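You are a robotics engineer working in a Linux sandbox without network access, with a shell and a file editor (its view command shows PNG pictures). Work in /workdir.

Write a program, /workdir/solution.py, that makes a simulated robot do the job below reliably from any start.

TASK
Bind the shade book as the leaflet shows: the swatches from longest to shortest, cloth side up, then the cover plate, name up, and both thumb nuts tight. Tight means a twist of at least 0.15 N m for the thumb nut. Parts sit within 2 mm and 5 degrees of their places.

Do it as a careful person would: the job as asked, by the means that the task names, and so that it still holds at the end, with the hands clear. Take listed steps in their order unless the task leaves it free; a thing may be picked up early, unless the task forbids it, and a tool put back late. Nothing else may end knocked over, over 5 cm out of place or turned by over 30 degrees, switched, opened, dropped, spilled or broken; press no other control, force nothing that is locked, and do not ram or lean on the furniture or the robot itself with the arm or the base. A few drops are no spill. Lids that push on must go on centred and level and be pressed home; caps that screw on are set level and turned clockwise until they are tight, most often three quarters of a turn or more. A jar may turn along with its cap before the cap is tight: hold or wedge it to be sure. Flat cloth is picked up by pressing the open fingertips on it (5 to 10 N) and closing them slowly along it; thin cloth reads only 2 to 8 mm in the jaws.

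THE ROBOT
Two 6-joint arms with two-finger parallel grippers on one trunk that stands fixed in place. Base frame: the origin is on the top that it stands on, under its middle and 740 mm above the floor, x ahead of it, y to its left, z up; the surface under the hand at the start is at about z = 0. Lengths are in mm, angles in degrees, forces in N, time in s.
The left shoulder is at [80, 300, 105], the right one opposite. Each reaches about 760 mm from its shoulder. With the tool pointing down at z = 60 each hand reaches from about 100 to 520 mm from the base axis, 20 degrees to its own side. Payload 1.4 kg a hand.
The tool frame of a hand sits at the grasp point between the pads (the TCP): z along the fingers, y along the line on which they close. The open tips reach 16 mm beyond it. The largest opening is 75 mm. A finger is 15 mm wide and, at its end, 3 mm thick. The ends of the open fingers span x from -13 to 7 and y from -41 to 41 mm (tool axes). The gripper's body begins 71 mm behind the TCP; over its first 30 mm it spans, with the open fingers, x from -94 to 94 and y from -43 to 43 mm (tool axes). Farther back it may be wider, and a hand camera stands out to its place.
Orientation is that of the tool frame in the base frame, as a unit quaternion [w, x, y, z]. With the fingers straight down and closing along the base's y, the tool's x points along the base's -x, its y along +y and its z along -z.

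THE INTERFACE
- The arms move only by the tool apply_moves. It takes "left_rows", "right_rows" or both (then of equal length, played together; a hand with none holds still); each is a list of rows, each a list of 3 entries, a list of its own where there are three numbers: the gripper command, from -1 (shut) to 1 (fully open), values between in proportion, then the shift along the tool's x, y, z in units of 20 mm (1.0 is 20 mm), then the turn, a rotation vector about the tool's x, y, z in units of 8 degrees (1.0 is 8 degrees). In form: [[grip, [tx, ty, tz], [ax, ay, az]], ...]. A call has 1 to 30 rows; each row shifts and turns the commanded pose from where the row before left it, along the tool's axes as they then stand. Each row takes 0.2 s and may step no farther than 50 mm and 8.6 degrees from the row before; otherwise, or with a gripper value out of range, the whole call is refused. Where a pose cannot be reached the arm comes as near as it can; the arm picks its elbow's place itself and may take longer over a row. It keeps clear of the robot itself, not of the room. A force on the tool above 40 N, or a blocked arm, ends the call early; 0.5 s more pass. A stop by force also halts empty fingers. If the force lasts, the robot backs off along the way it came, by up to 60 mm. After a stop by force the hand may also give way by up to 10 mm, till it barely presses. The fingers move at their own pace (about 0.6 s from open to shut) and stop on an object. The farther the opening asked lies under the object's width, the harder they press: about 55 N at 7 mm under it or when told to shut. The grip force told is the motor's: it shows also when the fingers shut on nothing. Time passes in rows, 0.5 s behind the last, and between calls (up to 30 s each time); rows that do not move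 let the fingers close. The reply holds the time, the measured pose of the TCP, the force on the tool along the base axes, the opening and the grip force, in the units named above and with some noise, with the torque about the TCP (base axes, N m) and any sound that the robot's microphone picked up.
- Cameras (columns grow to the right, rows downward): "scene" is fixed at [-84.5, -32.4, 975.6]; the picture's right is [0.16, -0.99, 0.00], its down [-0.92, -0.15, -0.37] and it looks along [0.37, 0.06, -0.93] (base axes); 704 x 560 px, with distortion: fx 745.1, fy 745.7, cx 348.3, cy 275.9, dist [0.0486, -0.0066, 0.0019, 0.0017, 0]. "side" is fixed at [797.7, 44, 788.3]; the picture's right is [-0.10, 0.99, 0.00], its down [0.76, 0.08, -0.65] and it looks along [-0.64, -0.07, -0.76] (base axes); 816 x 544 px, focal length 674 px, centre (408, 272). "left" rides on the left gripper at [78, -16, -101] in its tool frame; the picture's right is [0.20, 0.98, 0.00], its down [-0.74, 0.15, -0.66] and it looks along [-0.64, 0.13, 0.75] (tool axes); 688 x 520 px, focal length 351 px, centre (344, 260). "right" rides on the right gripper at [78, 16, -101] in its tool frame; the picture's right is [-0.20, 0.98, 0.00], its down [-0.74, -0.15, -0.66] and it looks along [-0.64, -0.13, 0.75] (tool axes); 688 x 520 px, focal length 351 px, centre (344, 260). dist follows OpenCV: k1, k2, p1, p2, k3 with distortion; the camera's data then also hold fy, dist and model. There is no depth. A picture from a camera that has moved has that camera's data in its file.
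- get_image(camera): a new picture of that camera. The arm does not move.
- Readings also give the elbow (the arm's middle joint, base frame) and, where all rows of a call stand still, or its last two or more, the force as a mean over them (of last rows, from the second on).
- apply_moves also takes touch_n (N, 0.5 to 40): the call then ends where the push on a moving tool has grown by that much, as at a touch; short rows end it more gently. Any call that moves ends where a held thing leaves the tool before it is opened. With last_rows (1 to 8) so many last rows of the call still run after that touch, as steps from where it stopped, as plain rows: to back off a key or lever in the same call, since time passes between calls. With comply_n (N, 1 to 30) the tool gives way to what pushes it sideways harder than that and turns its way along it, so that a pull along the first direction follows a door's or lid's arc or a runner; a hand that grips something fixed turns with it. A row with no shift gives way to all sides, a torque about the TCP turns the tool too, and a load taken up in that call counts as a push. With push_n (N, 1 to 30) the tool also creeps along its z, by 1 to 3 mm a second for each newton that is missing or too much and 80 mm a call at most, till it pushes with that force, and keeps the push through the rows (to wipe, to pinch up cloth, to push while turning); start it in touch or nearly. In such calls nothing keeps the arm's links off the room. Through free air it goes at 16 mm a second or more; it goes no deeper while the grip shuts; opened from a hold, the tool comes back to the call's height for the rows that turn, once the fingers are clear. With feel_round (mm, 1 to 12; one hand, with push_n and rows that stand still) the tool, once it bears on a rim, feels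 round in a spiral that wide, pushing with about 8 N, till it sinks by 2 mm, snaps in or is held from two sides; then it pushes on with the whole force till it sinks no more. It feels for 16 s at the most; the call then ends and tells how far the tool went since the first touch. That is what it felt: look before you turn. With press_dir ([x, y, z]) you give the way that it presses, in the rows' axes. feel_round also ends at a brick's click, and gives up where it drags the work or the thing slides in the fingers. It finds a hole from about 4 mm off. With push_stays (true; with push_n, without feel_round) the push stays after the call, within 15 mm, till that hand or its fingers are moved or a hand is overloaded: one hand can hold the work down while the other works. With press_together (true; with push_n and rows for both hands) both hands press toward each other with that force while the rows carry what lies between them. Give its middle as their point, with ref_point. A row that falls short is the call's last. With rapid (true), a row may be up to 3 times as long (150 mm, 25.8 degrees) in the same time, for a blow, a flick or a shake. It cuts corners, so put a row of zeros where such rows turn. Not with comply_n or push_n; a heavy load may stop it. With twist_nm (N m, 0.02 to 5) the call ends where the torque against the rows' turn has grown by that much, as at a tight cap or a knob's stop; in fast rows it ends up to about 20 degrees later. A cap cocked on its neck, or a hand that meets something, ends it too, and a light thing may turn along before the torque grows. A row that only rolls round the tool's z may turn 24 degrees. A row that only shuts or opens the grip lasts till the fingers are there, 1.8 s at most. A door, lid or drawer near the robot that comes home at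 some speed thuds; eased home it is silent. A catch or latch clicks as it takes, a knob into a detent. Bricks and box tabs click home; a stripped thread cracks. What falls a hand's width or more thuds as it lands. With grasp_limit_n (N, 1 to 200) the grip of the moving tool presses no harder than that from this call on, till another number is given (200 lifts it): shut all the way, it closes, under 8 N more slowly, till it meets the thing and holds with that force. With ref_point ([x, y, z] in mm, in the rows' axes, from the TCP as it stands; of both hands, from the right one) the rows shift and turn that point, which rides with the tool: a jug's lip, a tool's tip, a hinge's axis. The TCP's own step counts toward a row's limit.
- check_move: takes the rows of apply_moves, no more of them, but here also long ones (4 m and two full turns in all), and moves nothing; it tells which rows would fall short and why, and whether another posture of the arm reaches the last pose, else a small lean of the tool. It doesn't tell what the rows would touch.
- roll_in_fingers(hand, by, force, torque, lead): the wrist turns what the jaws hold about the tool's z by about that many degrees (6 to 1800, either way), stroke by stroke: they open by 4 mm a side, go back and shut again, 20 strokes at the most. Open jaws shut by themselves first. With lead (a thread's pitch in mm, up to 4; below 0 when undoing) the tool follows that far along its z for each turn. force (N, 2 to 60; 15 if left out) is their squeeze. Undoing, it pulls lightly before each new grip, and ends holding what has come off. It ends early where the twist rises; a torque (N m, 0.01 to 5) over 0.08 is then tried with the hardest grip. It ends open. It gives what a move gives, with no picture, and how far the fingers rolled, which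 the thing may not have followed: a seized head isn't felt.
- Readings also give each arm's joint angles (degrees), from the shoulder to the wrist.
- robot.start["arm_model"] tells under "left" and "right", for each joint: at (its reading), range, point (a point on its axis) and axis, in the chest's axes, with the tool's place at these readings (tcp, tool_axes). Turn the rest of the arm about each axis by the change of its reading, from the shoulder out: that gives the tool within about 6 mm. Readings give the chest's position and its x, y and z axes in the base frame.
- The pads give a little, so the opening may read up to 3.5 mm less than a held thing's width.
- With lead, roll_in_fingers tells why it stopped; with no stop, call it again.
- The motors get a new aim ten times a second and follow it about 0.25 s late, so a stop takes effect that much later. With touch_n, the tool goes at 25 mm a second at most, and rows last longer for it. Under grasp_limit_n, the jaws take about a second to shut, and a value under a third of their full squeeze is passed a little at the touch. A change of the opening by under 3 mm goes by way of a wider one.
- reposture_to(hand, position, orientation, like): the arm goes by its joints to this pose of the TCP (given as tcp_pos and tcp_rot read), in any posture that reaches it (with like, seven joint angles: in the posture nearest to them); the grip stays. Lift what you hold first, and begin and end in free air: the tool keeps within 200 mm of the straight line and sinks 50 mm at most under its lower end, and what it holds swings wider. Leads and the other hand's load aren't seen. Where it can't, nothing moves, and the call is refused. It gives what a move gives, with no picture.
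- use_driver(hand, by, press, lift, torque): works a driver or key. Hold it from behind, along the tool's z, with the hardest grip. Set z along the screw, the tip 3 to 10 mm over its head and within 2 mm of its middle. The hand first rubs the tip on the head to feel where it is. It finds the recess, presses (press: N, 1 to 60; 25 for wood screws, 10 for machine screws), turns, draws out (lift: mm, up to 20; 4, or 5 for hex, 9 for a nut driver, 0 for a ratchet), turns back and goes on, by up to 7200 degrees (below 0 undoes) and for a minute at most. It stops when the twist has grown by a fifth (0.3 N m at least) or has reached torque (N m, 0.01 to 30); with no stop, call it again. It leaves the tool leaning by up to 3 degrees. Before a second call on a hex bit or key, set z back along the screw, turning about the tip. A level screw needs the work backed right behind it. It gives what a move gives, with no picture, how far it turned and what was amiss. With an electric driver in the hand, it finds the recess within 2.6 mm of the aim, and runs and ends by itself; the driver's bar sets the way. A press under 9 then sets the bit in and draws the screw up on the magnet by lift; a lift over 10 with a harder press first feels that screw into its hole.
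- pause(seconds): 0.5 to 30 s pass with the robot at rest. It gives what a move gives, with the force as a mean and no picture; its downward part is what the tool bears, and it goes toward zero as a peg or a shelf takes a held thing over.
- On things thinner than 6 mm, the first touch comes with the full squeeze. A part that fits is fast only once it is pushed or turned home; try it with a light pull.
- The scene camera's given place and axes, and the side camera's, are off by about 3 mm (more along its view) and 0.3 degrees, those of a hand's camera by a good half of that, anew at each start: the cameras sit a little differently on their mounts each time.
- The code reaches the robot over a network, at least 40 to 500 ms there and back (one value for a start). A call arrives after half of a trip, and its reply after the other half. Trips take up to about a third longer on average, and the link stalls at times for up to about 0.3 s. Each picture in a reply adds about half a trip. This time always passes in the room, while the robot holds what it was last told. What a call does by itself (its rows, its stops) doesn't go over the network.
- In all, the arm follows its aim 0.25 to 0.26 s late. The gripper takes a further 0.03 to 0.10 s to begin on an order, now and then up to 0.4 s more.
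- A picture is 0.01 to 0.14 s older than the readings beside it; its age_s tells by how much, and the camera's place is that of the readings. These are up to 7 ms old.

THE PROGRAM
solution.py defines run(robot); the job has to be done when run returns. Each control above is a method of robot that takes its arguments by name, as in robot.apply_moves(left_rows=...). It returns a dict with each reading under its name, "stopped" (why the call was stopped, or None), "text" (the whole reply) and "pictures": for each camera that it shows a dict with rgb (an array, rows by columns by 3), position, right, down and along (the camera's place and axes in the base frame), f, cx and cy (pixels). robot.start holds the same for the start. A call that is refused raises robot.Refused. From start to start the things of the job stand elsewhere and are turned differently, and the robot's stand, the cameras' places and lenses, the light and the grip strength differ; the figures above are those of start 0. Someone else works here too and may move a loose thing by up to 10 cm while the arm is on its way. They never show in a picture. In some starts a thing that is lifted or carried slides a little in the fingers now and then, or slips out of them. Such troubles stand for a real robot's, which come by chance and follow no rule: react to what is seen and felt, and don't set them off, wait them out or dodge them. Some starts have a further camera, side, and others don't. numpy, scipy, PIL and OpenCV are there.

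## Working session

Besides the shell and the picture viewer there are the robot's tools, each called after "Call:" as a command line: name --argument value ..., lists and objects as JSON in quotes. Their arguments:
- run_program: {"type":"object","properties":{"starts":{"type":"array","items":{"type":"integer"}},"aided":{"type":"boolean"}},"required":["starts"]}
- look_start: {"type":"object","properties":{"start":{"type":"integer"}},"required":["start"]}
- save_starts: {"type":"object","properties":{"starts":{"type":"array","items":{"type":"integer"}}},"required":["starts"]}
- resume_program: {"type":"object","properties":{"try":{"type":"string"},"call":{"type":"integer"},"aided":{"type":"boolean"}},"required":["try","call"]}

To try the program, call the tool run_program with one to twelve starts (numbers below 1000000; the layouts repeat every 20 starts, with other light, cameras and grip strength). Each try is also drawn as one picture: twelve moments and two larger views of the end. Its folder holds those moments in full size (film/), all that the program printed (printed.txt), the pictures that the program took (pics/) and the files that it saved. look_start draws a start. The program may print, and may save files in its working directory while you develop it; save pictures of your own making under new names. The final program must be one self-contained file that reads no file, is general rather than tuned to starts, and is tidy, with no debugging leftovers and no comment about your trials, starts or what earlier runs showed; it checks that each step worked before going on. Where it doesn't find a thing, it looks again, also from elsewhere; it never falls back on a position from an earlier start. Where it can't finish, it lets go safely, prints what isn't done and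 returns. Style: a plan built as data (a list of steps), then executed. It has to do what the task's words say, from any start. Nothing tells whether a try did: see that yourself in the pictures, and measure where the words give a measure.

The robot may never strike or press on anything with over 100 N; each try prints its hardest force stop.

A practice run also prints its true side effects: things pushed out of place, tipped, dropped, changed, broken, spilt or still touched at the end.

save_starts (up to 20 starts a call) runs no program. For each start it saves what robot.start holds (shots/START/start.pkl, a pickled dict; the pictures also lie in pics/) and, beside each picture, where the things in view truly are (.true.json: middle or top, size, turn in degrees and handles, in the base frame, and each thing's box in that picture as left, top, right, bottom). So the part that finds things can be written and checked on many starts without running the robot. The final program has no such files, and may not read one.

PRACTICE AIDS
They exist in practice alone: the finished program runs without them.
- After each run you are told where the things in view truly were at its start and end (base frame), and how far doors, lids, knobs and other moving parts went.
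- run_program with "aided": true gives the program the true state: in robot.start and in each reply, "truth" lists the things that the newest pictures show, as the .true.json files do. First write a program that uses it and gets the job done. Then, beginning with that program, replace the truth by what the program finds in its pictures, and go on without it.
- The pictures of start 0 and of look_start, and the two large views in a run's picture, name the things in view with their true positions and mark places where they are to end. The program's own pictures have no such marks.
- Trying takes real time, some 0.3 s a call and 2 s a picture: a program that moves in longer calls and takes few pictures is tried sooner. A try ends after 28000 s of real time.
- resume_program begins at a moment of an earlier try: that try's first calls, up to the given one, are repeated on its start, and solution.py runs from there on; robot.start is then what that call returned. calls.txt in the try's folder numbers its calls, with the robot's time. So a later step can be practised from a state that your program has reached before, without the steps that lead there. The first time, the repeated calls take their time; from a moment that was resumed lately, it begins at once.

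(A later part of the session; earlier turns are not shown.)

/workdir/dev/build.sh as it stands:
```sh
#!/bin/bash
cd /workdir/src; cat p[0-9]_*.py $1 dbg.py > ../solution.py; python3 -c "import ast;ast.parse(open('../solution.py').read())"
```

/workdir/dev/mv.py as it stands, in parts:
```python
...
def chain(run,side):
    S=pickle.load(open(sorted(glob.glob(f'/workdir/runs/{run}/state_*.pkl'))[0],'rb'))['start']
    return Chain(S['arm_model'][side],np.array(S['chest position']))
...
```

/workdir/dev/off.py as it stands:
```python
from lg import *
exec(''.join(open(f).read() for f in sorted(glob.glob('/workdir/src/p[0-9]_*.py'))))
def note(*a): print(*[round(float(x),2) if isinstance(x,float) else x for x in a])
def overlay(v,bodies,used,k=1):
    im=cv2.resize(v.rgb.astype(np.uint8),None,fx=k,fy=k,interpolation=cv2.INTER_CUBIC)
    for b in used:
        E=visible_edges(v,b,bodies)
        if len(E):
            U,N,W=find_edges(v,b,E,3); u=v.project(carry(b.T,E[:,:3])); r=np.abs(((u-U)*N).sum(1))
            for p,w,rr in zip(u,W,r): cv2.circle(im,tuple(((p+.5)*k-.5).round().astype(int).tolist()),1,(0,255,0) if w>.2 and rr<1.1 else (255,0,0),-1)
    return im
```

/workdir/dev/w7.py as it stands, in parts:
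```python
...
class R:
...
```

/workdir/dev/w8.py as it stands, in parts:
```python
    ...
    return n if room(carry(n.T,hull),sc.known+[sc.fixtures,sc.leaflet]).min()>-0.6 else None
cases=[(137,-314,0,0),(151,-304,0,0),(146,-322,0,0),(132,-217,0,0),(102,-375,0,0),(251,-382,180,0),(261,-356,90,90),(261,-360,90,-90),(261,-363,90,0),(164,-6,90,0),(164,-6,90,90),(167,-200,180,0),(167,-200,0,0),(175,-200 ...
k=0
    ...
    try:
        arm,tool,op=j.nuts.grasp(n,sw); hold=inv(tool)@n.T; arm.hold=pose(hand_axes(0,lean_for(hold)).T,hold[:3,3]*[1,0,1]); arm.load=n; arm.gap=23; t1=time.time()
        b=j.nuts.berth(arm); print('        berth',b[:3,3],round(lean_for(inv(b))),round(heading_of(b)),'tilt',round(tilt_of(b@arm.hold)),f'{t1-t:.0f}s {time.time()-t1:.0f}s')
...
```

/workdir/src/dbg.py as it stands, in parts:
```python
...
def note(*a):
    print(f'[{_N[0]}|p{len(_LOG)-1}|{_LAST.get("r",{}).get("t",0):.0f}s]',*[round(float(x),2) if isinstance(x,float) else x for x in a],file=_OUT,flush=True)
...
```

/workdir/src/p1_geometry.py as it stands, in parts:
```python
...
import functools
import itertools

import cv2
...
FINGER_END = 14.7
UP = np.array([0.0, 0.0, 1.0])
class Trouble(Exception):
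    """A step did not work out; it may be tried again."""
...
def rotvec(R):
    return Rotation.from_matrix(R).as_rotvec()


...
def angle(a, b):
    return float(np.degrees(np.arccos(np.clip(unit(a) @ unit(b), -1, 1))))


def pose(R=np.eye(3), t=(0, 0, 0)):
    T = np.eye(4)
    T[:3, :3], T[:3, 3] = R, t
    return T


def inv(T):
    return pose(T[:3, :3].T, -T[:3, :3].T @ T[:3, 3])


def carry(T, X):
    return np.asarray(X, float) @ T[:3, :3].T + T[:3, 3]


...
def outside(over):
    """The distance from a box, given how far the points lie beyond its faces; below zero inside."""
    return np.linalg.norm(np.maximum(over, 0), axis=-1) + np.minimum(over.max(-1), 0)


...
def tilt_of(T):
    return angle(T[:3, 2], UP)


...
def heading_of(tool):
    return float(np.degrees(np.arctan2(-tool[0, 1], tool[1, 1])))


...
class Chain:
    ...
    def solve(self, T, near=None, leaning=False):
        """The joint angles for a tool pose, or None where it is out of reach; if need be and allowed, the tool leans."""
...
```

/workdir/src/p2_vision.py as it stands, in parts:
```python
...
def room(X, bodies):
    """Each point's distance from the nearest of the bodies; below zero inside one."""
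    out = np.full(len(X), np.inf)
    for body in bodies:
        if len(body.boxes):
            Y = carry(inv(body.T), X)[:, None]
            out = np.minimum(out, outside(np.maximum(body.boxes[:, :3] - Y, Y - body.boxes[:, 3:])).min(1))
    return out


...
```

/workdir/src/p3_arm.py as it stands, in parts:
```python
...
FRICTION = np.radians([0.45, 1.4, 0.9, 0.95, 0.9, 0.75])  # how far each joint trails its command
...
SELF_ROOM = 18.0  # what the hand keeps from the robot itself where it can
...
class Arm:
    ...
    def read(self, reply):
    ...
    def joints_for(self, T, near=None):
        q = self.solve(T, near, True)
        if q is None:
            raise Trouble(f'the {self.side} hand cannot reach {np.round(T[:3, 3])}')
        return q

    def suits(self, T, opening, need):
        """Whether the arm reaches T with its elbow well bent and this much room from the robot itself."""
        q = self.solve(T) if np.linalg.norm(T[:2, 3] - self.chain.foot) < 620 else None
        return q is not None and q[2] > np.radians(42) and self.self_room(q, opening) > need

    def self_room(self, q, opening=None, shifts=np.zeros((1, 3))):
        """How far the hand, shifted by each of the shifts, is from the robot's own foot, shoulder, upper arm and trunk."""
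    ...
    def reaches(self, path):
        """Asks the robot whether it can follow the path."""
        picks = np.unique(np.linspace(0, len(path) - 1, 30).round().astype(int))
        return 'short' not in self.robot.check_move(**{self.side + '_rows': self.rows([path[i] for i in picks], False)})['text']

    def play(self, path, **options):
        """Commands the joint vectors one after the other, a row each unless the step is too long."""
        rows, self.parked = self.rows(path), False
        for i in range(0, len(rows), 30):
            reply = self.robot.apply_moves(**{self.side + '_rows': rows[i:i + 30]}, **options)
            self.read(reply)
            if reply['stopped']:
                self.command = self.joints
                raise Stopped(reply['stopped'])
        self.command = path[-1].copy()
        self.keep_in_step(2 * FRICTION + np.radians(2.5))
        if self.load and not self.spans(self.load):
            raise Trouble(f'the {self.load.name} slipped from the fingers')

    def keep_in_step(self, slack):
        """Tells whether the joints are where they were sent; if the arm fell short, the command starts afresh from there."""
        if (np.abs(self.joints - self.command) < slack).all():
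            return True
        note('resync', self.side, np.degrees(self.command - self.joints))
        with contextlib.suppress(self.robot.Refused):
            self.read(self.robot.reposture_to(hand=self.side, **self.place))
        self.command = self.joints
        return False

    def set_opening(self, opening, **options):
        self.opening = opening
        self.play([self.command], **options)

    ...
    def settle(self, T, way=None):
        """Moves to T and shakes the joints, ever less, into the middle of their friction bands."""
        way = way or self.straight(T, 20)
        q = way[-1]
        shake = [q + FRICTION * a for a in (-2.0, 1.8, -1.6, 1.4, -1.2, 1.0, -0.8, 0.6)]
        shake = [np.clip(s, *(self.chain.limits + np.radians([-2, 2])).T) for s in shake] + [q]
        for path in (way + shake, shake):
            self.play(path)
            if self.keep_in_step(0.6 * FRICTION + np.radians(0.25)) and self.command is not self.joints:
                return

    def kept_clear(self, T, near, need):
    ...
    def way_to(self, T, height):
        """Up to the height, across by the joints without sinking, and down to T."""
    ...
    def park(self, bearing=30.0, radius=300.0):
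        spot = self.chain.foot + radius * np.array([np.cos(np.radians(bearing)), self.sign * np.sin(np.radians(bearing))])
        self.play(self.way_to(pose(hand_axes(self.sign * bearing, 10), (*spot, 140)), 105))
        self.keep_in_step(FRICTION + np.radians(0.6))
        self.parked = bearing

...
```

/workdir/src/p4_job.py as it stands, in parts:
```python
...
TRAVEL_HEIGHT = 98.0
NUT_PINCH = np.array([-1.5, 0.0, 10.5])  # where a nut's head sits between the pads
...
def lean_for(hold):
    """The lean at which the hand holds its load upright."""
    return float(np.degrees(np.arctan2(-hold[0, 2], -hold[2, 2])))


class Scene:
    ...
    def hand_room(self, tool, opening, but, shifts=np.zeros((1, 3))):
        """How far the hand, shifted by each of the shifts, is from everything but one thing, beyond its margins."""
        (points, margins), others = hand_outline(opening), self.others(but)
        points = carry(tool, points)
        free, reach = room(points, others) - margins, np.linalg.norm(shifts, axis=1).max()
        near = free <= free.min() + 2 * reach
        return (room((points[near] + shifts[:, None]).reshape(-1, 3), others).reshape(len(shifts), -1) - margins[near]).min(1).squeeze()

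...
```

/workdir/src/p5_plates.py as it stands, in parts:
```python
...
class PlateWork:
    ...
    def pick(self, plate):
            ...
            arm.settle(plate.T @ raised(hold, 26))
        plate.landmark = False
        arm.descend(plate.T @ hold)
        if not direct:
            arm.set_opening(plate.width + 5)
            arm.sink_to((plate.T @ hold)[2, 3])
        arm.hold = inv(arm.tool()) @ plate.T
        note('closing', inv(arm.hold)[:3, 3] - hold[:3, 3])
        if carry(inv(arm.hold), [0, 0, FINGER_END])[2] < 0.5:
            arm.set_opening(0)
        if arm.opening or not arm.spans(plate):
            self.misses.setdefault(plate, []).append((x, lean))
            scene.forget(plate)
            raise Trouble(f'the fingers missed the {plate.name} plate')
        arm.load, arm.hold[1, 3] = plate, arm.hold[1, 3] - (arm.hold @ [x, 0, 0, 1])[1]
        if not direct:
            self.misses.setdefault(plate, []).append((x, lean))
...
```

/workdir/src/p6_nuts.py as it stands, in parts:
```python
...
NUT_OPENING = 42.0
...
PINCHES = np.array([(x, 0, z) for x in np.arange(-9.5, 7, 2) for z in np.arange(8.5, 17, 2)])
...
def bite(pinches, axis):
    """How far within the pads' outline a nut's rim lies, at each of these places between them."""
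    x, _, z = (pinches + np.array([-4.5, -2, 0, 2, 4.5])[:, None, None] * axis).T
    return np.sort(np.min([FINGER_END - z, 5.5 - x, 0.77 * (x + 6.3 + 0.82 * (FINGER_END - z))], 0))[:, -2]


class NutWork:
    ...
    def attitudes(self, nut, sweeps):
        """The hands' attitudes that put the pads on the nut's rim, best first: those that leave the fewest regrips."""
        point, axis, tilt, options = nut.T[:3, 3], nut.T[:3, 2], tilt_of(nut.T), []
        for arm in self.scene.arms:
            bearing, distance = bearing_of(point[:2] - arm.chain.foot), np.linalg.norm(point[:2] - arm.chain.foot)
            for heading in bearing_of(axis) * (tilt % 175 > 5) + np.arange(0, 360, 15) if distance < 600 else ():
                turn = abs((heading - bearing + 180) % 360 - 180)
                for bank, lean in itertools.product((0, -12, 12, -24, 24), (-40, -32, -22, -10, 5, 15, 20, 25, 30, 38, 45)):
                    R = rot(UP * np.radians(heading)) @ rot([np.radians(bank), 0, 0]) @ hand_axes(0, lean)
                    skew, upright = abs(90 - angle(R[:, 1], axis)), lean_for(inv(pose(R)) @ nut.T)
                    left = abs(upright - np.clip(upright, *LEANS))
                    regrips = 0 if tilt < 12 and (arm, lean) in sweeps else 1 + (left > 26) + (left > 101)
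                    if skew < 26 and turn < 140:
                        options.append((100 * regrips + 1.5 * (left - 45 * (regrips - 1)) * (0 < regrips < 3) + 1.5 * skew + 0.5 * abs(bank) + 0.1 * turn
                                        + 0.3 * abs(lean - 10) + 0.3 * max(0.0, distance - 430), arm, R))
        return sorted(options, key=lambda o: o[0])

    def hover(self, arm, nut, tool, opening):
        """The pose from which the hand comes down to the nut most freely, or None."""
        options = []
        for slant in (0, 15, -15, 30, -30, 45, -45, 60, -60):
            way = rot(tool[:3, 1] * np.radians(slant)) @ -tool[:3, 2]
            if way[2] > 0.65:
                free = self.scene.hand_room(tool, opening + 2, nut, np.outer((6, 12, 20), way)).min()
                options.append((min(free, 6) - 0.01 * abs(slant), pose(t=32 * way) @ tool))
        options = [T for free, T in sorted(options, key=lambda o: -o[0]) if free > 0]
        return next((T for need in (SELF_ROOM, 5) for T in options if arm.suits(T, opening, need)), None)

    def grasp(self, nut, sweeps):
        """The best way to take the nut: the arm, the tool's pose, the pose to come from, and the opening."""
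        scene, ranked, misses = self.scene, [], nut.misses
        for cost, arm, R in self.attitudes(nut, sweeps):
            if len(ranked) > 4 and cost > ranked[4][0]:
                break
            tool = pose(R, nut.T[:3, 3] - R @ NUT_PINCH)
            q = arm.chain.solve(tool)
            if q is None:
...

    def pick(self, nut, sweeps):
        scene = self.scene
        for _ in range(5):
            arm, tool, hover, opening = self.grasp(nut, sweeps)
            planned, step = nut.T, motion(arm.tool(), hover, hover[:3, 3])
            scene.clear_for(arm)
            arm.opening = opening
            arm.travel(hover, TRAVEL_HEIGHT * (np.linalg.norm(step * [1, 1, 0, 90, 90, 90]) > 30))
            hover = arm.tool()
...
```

```bash
cd /workdir/src; cat > ../dev/ed.py <<'E'
def sub(f,a,b,n=1):
    s=open(f).read(); assert s.count(a)>=1,(f,a); assert n!=1 or s.count(a)==1,(f,a,s.count(a)); open(f,'w').write(s.replace(a,b))
def between(f,a,b,new):
    s=open(f).read(); assert s.count(a)==1,(f,a,s.count(a)); i=s.index(a); j=s.index(b,i) if b else len(s); open(f,'w').write(s[:i]+new+s[j:])
E
PYTHONPATH=../dev python3 - <<'E'
from ed import *
sub('p3_arm.py','''        for path in (way + shake, shake):
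            self.play(path)
            if self.keep_in_step(0.6 * FRICTION + np.radians(0.25)) and self.command is not self.joints:
                return
''','''        for path in (way + shake, shake):
            self.play(path, 0.6 * FRICTION + np.radians(0.25))
            if (self.command == q).all():
                return
''')
sub('p3_arm.py','''    def play(self, path, **options):
        """Commands the joint vectors one after the other, a row each unless the step is too long."""''','''    def play(self, path, slack=2 * FRICTION + np.radians(2.5), **options):
        """Commands the joint vectors one after the other, a row each unless the step is too long.

        Where the joints end more than the slack off, the arm has fallen short: its command then starts afresh.
        """''')
sub('p3_arm.py','''        self.keep_in_step(2 * FRICTION + np.radians(2.5))
''','''        if (np.abs(self.joints - self.command) > slack).any():
            note('resync', self.side, np.degrees(self.command - self.joints))
            with contextlib.suppress(self.robot.Refused):
                self.read(self.robot.reposture_to(hand=self.side, **self.place))
            self.command = self.joints
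''')
between('p3_arm.py','    def keep_in_step','    def set_opening','')
sub('p3_arm.py''','''(*spot, 140)), 105))
        self.keep_in_step(FRICTION + np.radians(0.6))
''','''(*spot, 140)), 105), FRICTION + np.radians(0.6))
''')
sub('p5_plates.py',"if carry(inv(arm.hold), [0, 0, FINGER_END])[2] < 0.5:","if carry(inv(arm.hold), [(x, 0, FINGER_END) for x in (-6, 6)])[:, 2].min() < -0.5:")
E
cd ../dev; sed -i 's/arm,tool,op=j.nuts.grasp/arm,tool,hov,op=j.nuts.grasp/; s/(102,-375,0,0),/(102,-375,0,0),(98,-371,0,0),(104,-330,0,0),(108,-250,0,0),(70,-415,0,0),(120,-413,180,0),(326,-362,0,0),/' w8.py; timeout 560 python3 w8.py 0 20 | cut -c1-260
```

```text
sweeps far [('right', 15, 120), ('right', 20, 120), ('right', 25, 120), ('right', 30, 120), ('left', 20, 100), ('left', 25, 120), ('left', 30, 120)]
(137, -314, 0, 0) 9 grasp 169.9 right [ 137.45 -314.78   20.82] lean -32.0 heading -60.0 bank 0.0 pinch [-5.5 -0.  10.5] 35.0 own 14.698334192983054 free 2.294079820976016 hover [ -8.28  -0.   -30.91]
        berth [ 260.43 -119.3    31.82] -32 -3 tilt 0 17s 0s
(151, -304, 0, 0) 9 grasp 149.79 right [ 151.23 -304.23   24.5 ] lean -22.0 heading -45.0 bank 0.0 pinch [-5.5 -0.  14.5] 42.0 own 17.030445942346603 free 2.0353471994710257 hover [  0.  -0. -32.]
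        berth [ 259.78 -119.03   35.5 ] -22 42 tilt 0 26s 0s
(146, -322, 0, 0) 9 grasp 147.59 right [ 147.65 -324.85   21.15] lean -22.0 heading -60.0 bank 0.0 pinch [-1.5 -0.  12.5] 35.0 own 18.032344413117855 free 1.623771513573037 hover [  0.   0. -32.]
        berth [ 261.97 -117.04   32.15] -22 42 tilt 0 27s 0s
(132, -217, 0, 0) 9 grasp 31.3 left [ 130.71 -212.17   18.35] lean 20.0 heading -75.0 bank 0.0 pinch [-1.5 -0.  10.5] 42.0 own 45.68648469152811 free 2.6591499894195056 hover [  0.   0. -32.]
        berth [216.86  84.84  29.35] 20 -54 tilt 0 15s 0s
(102, -375, 0, 0) 9 grasp 320.23 right [ 110.11 -377.5    20.77] lean -32.0 heading -0.0 bank 12.0 pinch [ 0.5 -0.  14.5] 42.0 own 3.7663662954353256 free 0.17397104782102346 hover [  0.  -0. -32.]
        berth [ 265.48 -124.77   32.03] -32 -43 tilt 0 11s 0s
(98, -371, 0, 0) 9 grasp 360.34 right [ 106.11 -373.5    20.77] lean -32.0 heading -0.0 bank 12.0 pinch [ 0.5 -0.  14.5] 42.0 own -0.27048870204831843 free 0.17397104782102346 hover [ -8.28   0.   -30.91]
        berth [ 265.48 -124.77   32.03] -32 -43 tilt 0 10s 0s
(104, -330, 0, 0) 9 FAIL no hand can get at the nut 10s
(108, -250, 0, 0) 9 grasp 41.62 left [ 108.   -244.2    17.88] lean 25.0 heading -90.0 bank 0.0 pinch [-1.5  0.  10.5] 42.0 own 62.82265112554178 free 2.2351794622611756 hover [ -0.   0. -32.]
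        berth [216.39  85.48  28.88] 25 -54 tilt 0 3s 0s
(70, -415, 0, 0) 9 grasp 260.24 right [  70.   -424.7    19.79] lean -40.0 heading -90.0 bank 0.0 pinch [ 0.5  0.  14.5] 42.0 own 5.54246412096245 free 4.159982197258995 hover [  0.   0. -32.]
        berth [ 266.23 -146.25   30.79] -40 -46 tilt 0 15s 0s
(120, -413, 180, 0) 5 grasp 302.29 right [ 122.7  -415.7    18.11] lean -40.0 heading -45.0 bank 0.0 pinch [-5.5  0.  12.5] 42.0 own 23.75663959945478 free 2.4846189691402794 hover [  0.   0. -32.]
        berth [ 246.7  -157.05   27.79] 48 -10 tilt 92 15s 0s
(326, -362, 0, 0) 9 grasp 11.19 right [ 326.   -359.77   19.27] lean 15.0 heading -90.0 bank 0.0 pinch [ 0.5  0.  10.5] 42.0 own 158.09119570228776 free 3.64901630407331 hover [ -8.28   0.   -30.91]
        berth [ 257.88 -120.76   30.27] 15 42 tilt 0 5s 0s
(251, -382, 180, 0) 5 grasp 304.26 right [ 252.91 -385.31   18.11] lean -40.0 heading -60.0 bank 0.0 pinch [-5.5  0.  12.5] 42.0 own 86.74066475498807 free 2.4846189691402794 hover [ 22.63   0.   -22.63]
        berth [ 246.7  -157.05   27.79] 48 -10 tilt 92 17s 0s
(261, -356, 90, 90) 12 grasp 151.71 right [ 261.   -354.31   21.82] lean 38.0 heading -90.0 bank 0.0 pinch [4.5 0.  8.5] 42.0 own 88.55897817708453 free 3.4888079479206455 hover [-16.     0.   -27.71]
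        berth [ 321.54 -268.21   23.86] -44 -76 tilt 8 4s 1s
(261, -360, 90, -90) 12 grasp 125.42 right [ 261.   -365.6    21.36] lean -40.0 heading -90.0 bank 0.0 pinch [-1.5  0.  10.5] 42.0 own 115.81418187284788 free 3.732249831049345 hover [  0.   0. -32.]
        berth [ 250.74 -118.82   26.15] 48 -3 tilt 2 2s 0s
(261, -363, 90, 0) 12 grasp 153.5 right [ 261.9  -365.46   23.91] lean -32.0 heading -0.0 bank 12.0 pinch [-5.5  0.  10.5] 42.0 own 67.06161310088638 free 2.025417708115267 hover [ 27.71   0.   -16.  ]
        berth [ 248.06 -118.69   24.  ] 48 -3 tilt 10 7s 0s
(164, -6, 90, 0) 12 grasp 154.88 left [168.32  -6.    19.82] lean 20.0 heading 180.0 bank 0.0 pinch [-1.5 -0.   8.5] 42.0 own 47.16119724325114 free 4.129764747847686 hover [ -8.28  -0.   -30.91]
        berth [341.44 245.25  29.27] -44 73 tilt 26 6s 0s
(164, -6, 90, 90) 12 grasp 158.66 left [161.96  -1.51  21.95] lean 38.0 heading -90.0 bank 12.0 pinch [ 2.5 -0.  10.5] 42.0 own 27.48440488997076 free 0.8801123355586373 hover [ -8.28   0.   -30.91]
        berth [342.68 249.33  26.69] -44 73 tilt 8 7s 0s
(167, -200, 180, 0) 5 grasp 325.56 right [ 162.32 -200.     16.69] lean 15.0 heading -0.0 bank 0.0 pinch [-1.5  0.  12.5] 42.0 own 22.699883762321264 free 1.063229866446406 hover [  0.   0. -32.]
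        berth [ 265.11 -124.42   34.19] -44 -43 tilt 121 31s 0s
(167, -200, 0, 0) 9 grasp 7.81 right [ 160.9  -200.     18.24] lean 15.0 heading -0.0 bank 0.0 pinch [-3.5  0.  10.5] 42.0 own 24.090302982027026 free 2.6137401236632307 hover [  0.   0. -32.]
        berth [ 255.01 -123.35   29.24] 15 42 tilt 0 15s 0s
(175, -200, 90, 0) 12 grasp 183.0 right [ 171.98 -200.     24.89] lean -22.0 heading -0.0 bank 0.0 pinch [-7.5  0.  10.5] 42.0 own 58.53797657363499 free 0.8248599177093299 hover [ 16.     0.   -27.71]
        berth [ 246.73 -118.63   23.27] 48 -3 tilt 20 8s 0s
```

```bash
cd /workdir/src; PYTHONPATH=../dev python3 - <<'E'
from ed import *
between('p6_nuts.py','    def grasp(self, nut, sweeps):','    def pick(self, nut','''    def pinches(self, arm, nut, R):
        """For each opening, the best pose in the attitude R that has the nut between the pads, with its cost."""
        tool = pose(R, nut.T[:3, 3] - R @ NUT_PINCH)
        depth = bite(PINCHES, R.T @ nut.T[:3, 2])
        shifts, depth = (NUT_PINCH - PINCHES[depth > 1.5]) @ R.T, depth[depth > 1.5]
        cost = 6 * np.maximum(0, 5.5 - depth) + np.linalg.norm(shifts, axis=1) + 40 * sum(
            np.linalg.norm(rotvec(R @ missed.T)) < 0.4 for missed in nut.misses)
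        q = arm.chain.solve(tool)
        for opening in (NUT_OPENING, 35.0) if q is not None else ():
            own = arm.self_room(q, opening, shifts)
            if own.max() > -4:
                free, aside = self.scene.hand_room(tool, opening + 2, nut, np.vstack([shifts, shifts + 3 * UP])).reshape(2, -1)
                total = np.where((own > -4) & (free > 0), cost + 2 * (NUT_OPENING - opening) + 5 * np.maximum(0, 2 - free)
                                 + 5 * np.maximum(0, 5 - aside) + 10 * np.maximum(0, SELF_ROOM - own), np.inf)
                if total.min() < np.inf:
                    yield total.min(), pose(t=shifts[total.argmin()]) @ tool, opening

    def grasp(self, nut, sweeps):
        """The best way to take the nut: the arm, the tool's pose, the pose to come from, and the opening."""
        queue = sorted((cost, i, 0.0, arm, R) for i, (cost, arm, R) in enumerate(self.attitudes(nut, sweeps)))
        while queue:
            cost, i, opening, arm, tool = heapq.heappop(queue)
            if not opening:
                for more, T, opening in self.pinches(arm, nut, tool):
                    heapq.heappush(queue, (cost + more, i, opening, arm, T))
            elif arm.suits(tool, opening, -6):
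                arm.opening, hover = opening, self.hover(arm, nut, tool, opening)
                with contextlib.suppress(Trouble):
                    if hover is not None and arm.reaches(arm.way_to(hover, TRAVEL_HEIGHT) + [arm.joints_for(tool)]):
                        note('grasp', cost, arm.side, tool[:3, 3], 'lean', lean_for(inv(tool)), 'heading', heading_of(tool), 'bank', 90 - angle(tool[:3, 1], UP), 'pinch', carry(inv(tool), nut.T[:3, 3]), opening, 'own', arm.self_room(arm.joints_for(tool)), 'free', self.scene.hand_room(tool, opening + 2, nut), 'hover', (inv(tool) @ hover)[:3, 3])
                        return arm, tool, hover, opening
        raise Trouble('no hand can get at the nut')

''')
sub('p6_nuts.py','''        """The hands' attitudes that put the pads on the nut's rim, best first: those that leave the fewest regrips."""
        point, axis, tilt, options = nut.T[:3, 3], nut.T[:3, 2], tilt_of(nut.T), []''','''        """The hands' attitudes that put the pads on the nut's rim, with their costs: regrips cost the most."""
        point, axis, tilt = nut.T[:3, 3], nut.T[:3, 2], tilt_of(nut.T)''')
between('p6_nuts.py','                        options.append((100 * regrips','    def hover(','''                        yield (100 * regrips + 1.5 * (left - 45 * (regrips - 1)) * (0 < regrips < 3) + 1.5 * skew + 0.5 * abs(bank)
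                               + 0.1 * turn + 0.3 * abs(lean - 10) + 0.3 * max(0.0, distance - 430), arm, R)

''')
sub('p1_geometry.py','import itertools\n','import heapq\nimport itertools\n')
E
cd ../dev; timeout 560 python3 -m cProfile -s cumtime w8.py 0 6 | cut -c1-200 | head -60
```

```text
sweeps far [('right', 15, 120), ('right', 20, 120), ('right', 25, 120), ('right', 30, 120), ('left', 20, 100), ('left', 25, 120), ('left', 30, 120)]
(137, -314, 0, 0) 9 grasp 169.9 right [ 137.45 -314.78   20.82] lean -32.0 heading -60.0 bank 0.0 pinch [-5.5 -0.  10.5] 35.0 own 14.698334192983054 free 2.294079820976016 hover [ -8.28  -0.   -30.91]
        berth [ 260.43 -119.3    31.82] -32 -3 tilt 0 19s 0s
(151, -304, 0, 0) 9 grasp 149.79 right [ 151.23 -304.23   24.5 ] lean -22.0 heading -45.0 bank 0.0 pinch [-5.5 -0.  14.5] 42.0 own 17.030445942346603 free 2.0353471994710257 hover [  0.  -0. -32.]
        berth [ 259.78 -119.03   35.5 ] -22 42 tilt 0 17s 0s
(146, -322, 0, 0) 9 grasp 147.59 right [ 147.65 -324.85   21.15] lean -22.0 heading -60.0 bank 0.0 pinch [-1.5 -0.  12.5] 35.0 own 18.032344413117855 free 1.623771513573037 hover [  0.   0. -32.]
        berth [ 261.97 -117.04   32.15] -22 42 tilt 0 16s 0s
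(132, -217, 0, 0) 9 grasp 31.3 left [ 130.71 -212.17   18.35] lean 20.0 heading -75.0 bank 0.0 pinch [-1.5 -0.  10.5] 42.0 own 45.68648469152811 free 2.6591499894195056 hover [  0.   0. -32.]
        berth [216.86  84.84  29.35] 20 -54 tilt 0 4s 0s
(102, -375, 0, 0) 9 grasp 320.23 right [ 110.11 -377.5    20.77] lean -32.0 heading -0.0 bank 12.0 pinch [ 0.5 -0.  14.5] 42.0 own 3.7663662954353256 free 0.17397104782102346 hover [  0.  -0. -32.]
        berth [ 265.48 -124.77   32.03] -32 -43 tilt 0 15s 0s
(98, -371, 0, 0) 9 grasp 360.34 right [ 106.11 -373.5    20.77] lean -32.0 heading -0.0 bank 12.0 pinch [ 0.5 -0.  14.5] 42.0 own -0.27048870204831843 free 0.17397104782102346 hover [ -8.28   0.   -30
        berth [ 265.48 -124.77   32.03] -32 -43 tilt 0 13s 0s
         19988589 function calls (19973826 primitive calls) in 95.390 seconds

   Ordered by: cumulative time

   ncalls  tottime  percall  cumtime  percall filename:lineno(function)
    383/1    0.329    0.001   95.391   95.391 {built-in method builtins.exec}
        1    0.004    0.004   95.391   95.391 w8.py:1(<module>)
        6    0.046    0.008   83.837   13.973 <string>:1540(grasp)
     5128    0.495    0.000   78.877    0.015 <string>:1523(pinches)
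5366/5316    3.089    0.001   44.554    0.008 <string>:149(solve)
     4820    8.316    0.002   30.345    0.006 <string>:439(room)
    62548    8.244    0.000   29.445    0.000 <string>:139(forward)
     1273    0.176    0.000   28.886    0.023 <string>:1011(hand_room)
    69610    1.775    0.000   19.007    0.000 <string>:100(outside)
   506105   17.081    0.000   17.081    0.000 {method 'reduce' of 'numpy.ufunc' objects}
   420059    0.808    0.000   14.417    0.000 <string>:40(rot)
       56    0.011    0.000   13.826    0.247 __init__.py:1(<module>)
   420059   13.366    0.000   13.366    0.000 {Rodrigues}
   129051    0.162    0.000   10.627    0.000 {method 'max' of 'numpy.ndarray' objects}
   129051    0.087    0.000   10.465    0.000 _methods.py:41(_amax)
    55143    3.194    0.000   10.074    0.000 <string>:44(rotvec)
   162440    2.696    0.000    8.087    0.000 _linalg.py:2623(norm)
     6962    0.937    0.000    6.924    0.001 <string>:751(self_room)
    474/1    0.011    0.000    6.714    6.714 <frozen importlib._bootstrap>:1349(_find_and_load)
    473/1    0.004    0.000    6.714    6.714 <frozen importlib._bootstrap>:1304(_find_and_load_unlocked)
    453/1    0.003    0.000    6.714    6.714 <frozen importlib._bootstrap>:911(_load_unlocked)
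    368/1    0.003    0.000    6.714    6.714 <frozen importlib._bootstrap_external>:1017(exec_module)
   1117/3    0.006    0.000    6.714    2.238 <frozen importlib._bootstrap>:480(_call_with_frames_removed)
        1    0.000    0.000    6.713    6.713 w7.py:1(<module>)
        1    0.000    0.000    6.708    6.708 v2.py:1(<module>)
        1    0.000    0.000    6.704    6.704 off.py:1(<module>)
    69944    1.834    0.000    6.484    0.000 numeric.py:1556(cross)
   209860    0.241    0.000    4.576    0.000 {built-in method builtins.sorted}
   453/44    0.001    0.000    4.445    0.101 {built-in method builtins.__import__}
   209832    1.189    0.000    4.168    0.000 numeric.py:1482(moveaxis)
    55147    2.041    0.000    4.103    0.000 numeric.py:2373(isclose)
   339/89    0.002    0.000    3.637    0.041 <frozen importlib._bootstrap>:1398(_handle_fromlist)
      368    0.015    0.000    2.989    0.008 <frozen importlib._bootstrap_external>:1090(get_code)
      726    0.015    0.000    2.599    0.004 <frozen importlib._bootstrap_external>:1211(get_data)
     7266    0.011    0.000    2.591    0.000 <string>:1542(<genexpr>)
     7266    0.341    0.000    2.580    0.000 <string>:1496(attitudes)
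      721    2.519    0.003    2.519    0.003 {method 'read' of '_io.BufferedReader' objects}
   419672    1.607    0.000    2.421    0.000 numeric.py:1420(normalize_axis_tuple)
        1    0.000    0.000    2.346    2.346 lg.py:1(<module>)
  453/444    0.002    0.000    2.159    0.005 <frozen importlib._bootstrap>:806(module_from_spec)
    64/61    0.001    0.000    2.129    0.035 <frozen importlib._bootstrap_external>:1315(create_module)
    64/61    2.042    0.032    2.124    0.035 {built-in method _imp.create_dynamic}
```

```bash
cd /workdir/src; PYTHONPATH=../dev python3 - <<'E'
from ed import *
sub('p2_vision.py','''            Y = carry(inv(body.T), X)[:, None]
            out = np.minimum(out, outside(np.maximum(body.boxes[:, :3] - Y, Y - body.boxes[:, 3:])).min(1))''','''            Y, boxes = carry(inv(body.T), X).T.copy()[:, None], body.boxes.T[..., None].copy()
            out = np.minimum(out, outside(np.maximum(boxes[:3] - Y, Y - boxes[3:]).T).min(1))''')
E
cd ../dev; cat v3.py; (timeout 560 python3 v3.py "range(0,10)" > v3a.txt 2>&1 &  timeout 560 python3 v3.py "range(10,20)" > v3b.txt 2>&1; wait); cat v3a.txt v3b.txt | cut -c1-150 | grep -v "True, 3.5, 0" | head -80
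```

```text
from off import *
def checkpoint(*a): pass
class R:
    Refused=KeyError
    def get_image(s,camera): return s.start
    def check_move(s,**k): return {'text':'ok'}
Arm.park=lambda s,b=0:None
for s in eval(sys.argv[1]):
    r=R(); r.start=pickle.load(open(f'../shots/{s}/start.pkl','rb')); j=Job(r); t=time.time(); j.scene.survey()
    for p in j.scene.plates.values():
        if p in j.scene.known: j.plates.grasp(p)
        p.T=j.plates.seat(p); j.scene.stack.append(p)
    print(time.time()-t)
    for post in POSTS: sw=j.nuts.sweeps(post)
    print(time.time()-t)
survey 0.76 [286.65  19.3   11.  ] -0.03
2.271960496902466
sweeps far [('right', 15, 120), ('right', 20, 120), ('right', 25, 120), ('right', 30, 120), ('left', 15, 120), ('left', 20, 120), ('left', 25, 120), (
sweeps near [('right', 15, 120), ('right', 20, 120), ('right', 25, 120), ('right', 30, 120), ('left', 15, 120), ('left', 20, 120), ('left', 25, 120), 
3.4194118976593018
survey 0.74 [293.21 -18.08  11.  ] -0.08
2.0678927898406982
sweeps far [('right', 15, 120), ('right', 20, 120), ('right', 25, 120), ('right', 30, 120), ('left', 15, 120), ('left', 20, 120), ('left', 25, 120), (
sweeps near [('right', 15, 120), ('right', 20, 120), ('right', 25, 120), ('right', 30, 120), ('left', 15, 120), ('left', 20, 120), ('left', 25, 120), 
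3.1076745986938477
survey 0.65 [339.38  75.84  11.  ] 0.2
review red 0.5 [ 0.3  -0.14  0.    0.    0.    0.  ]
6.3798065185546875
sweeps far [('left', 15, 120), ('left', 20, 120), ('left', 25, 120), ('left', 30, 120)]
sweeps near [('right', 25, 120), ('right', 30, 120), ('left', 15, 120), ('left', 20, 120), ('left', 25, 120), ('left', 30, 120)]
7.451495885848999
survey 0.7 [342.59 -15.29  11.  ] 0.22
2.3130691051483154
sweeps far [('right', 15, 120), ('right', 20, 120), ('right', 25, 120), ('right', 30, 120), ('left', 20, 100), ('left', 25, 120), ('left', 30, 120)]
sweeps near [('right', 15, 120), ('right', 20, 120), ('right', 25, 120), ('right', 30, 120), ('left', 15, 120), ('left', 20, 120), ('left', 25, 120), 
3.383395195007324
survey 0.71 [346.62 -20.34  11.  ] -0.05
1.88749098777771
sweeps far [('right', 15, 120), ('right', 20, 120), ('right', 25, 120), ('right', 30, 120), ('left', 25, 100), ('left', 30, 120)]
sweeps near [('right', 15, 120), ('right', 20, 120), ('right', 25, 120), ('right', 30, 120), ('left', 15, 120), ('left', 20, 120), ('left', 25, 120), 
2.697178363800049
survey 0.69 [335.49  78.34  11.  ] -0.0
4.983901262283325
sweeps far [('left', 15, 120), ('left', 20, 120), ('left', 25, 120), ('left', 30, 120)]
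sweeps near [('right', 25, 120), ('right', 30, 120), ('left', 15, 120), ('left', 20, 120), ('left', 25, 120), ('left', 30, 120)]
6.250434398651123
survey 0.73 [331.43 -20.28  11.  ] 0.14
1.941002607345581
sweeps far [('right', 15, 120), ('right', 20, 120), ('right', 25, 120), ('right', 30, 120), ('left', 20, 100), ('left', 25, 120), ('left', 30, 120)]
sweeps near [('right', 15, 120), ('right', 20, 120), ('right', 25, 120), ('right', 30, 120), ('left', 15, 120), ('left', 20, 120), ('left', 25, 120), 
2.734818696975708
survey 0.73 [339.61  23.65  11.  ] -0.05
1.9466898441314697
sweeps far [('right', 25, 120), ('right', 30, 120), ('left', 15, 120), ('left', 20, 120), ('left', 25, 120), ('left', 30, 120)]
sweeps near [('right', 15, 120), ('right', 20, 120), ('right', 25, 120), ('right', 30, 120), ('left', 15, 120), ('left', 20, 120), ('left', 25, 120), 
2.940945863723755
survey 0.73 [339.51  80.45  11.  ] 0.15
6.06337308883667
sweeps far [('left', 15, 120), ('left', 20, 120), ('left', 25, 120), ('left', 30, 120)]
sweeps near [('right', 25, 100), ('right', 30, 120), ('left', 15, 120), ('left', 20, 120), ('left', 25, 120), ('left', 30, 120)]
7.174902677536011
survey 0.72 [342.92 -18.18  11.  ] -0.09
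2.04830265045166
sweeps far [('right', 15, 120), ('right', 20, 120), ('right', 25, 120), ('right', 30, 120), ('left', 25, 120), ('left', 30, 120)]
sweeps near [('right', 15, 120), ('right', 20, 120), ('right', 25, 120), ('right', 30, 120), ('left', 15, 120), ('left', 20, 120), ('left', 25, 120), 
3.0488173961639404
survey 0.74 [339.63  77.19  11.  ] 0.19
5.2897419929504395
sweeps far [('left', 15, 120), ('left', 20, 120), ('left', 25, 120), ('left', 30, 120)]
sweeps near [('right', 25, 100), ('right', 30, 120), ('left', 15, 120), ('left', 20, 120), ('left', 25, 120), ('left', 30, 120)]
6.177500486373901
survey 0.75 [337.36 -25.04  11.  ] -0.18
2.4489262104034424
sweeps far [('right', 15, 120), ('right', 20, 120), ('right', 25, 120), ('right', 30, 120), ('left', 25, 120), ('left', 30, 120)]
sweeps near [('right', 15, 120), ('right', 20, 120), ('right', 25, 120), ('right', 30, 120), ('left', 15, 120), ('left', 20, 120), ('left', 25, 120), 
3.4545700550079346
survey 0.73 [337.18  84.99  11.  ] 0.25
5.244645118713379
sweeps far [('left', 15, 120), ('left', 20, 120), ('left', 25, 120), ('left', 30, 120)]
sweeps near [('right', 25, 100), ('right', 30, 120), ('left', 15, 120), ('left', 20, 120), ('left', 25, 120), ('left', 30, 120)]
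6.3395891189575195
survey 0.76 [339.03 -23.77  11.  ] 0.07
1.7348647117614746
sweeps far [('right', 15, 120), ('right', 20, 120), ('right', 25, 120), ('right', 30, 120), ('left', 25, 120), ('left', 30, 120)]
sweeps near [('right', 15, 120), ('right', 20, 120), ('right', 25, 120), ('right', 30, 120), ('left', 15, 120), ('left', 20, 120), ('left', 25, 120), 
2.7815299034118652
survey 0.72 [334.94 -10.47  11.  ] -0.41
review cover 0.15 [ 0.02  0.12 -0.    0.    0.    0.  ]
3.4388089179992676
sweeps far [('right', 15, 120), ('right', 20, 120), ('right', 25, 120), ('right', 30, 120), ('left', 20, 120), ('left', 25, 120), ('left', 30, 120)]
sweeps near [('right', 15, 120), ('right', 20, 120), ('right', 25, 120), ('right', 30, 120), ('left', 15, 120), ('left', 20, 120), ('left', 25, 120), 
4.509981393814087
survey 0.7 [332.32 -16.05  11.  ] -0.27
1.8867123126983643
sweeps far [('right', 15, 120), ('right', 20, 120), ('right', 25, 120), ('right', 30, 120), ('left', 20, 100), ('left', 25, 120), ('left', 30, 120)]
```

```bash
cd /workdir; grep -h grasp dev/v3a.txt dev/v3b.txt | awk '{print $(NF-2),$(NF-1),$NF}' | sort | uniq -c | sort -rn | head -5; grep -c Trace dev/v3a.txt dev/v3b.txt; dev/build.sh
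```

```text
    156 True, 3.5, 0.0)
      1 True, 2, 0.0)
dev/v3a.txt:0
dev/v3b.txt:0
```

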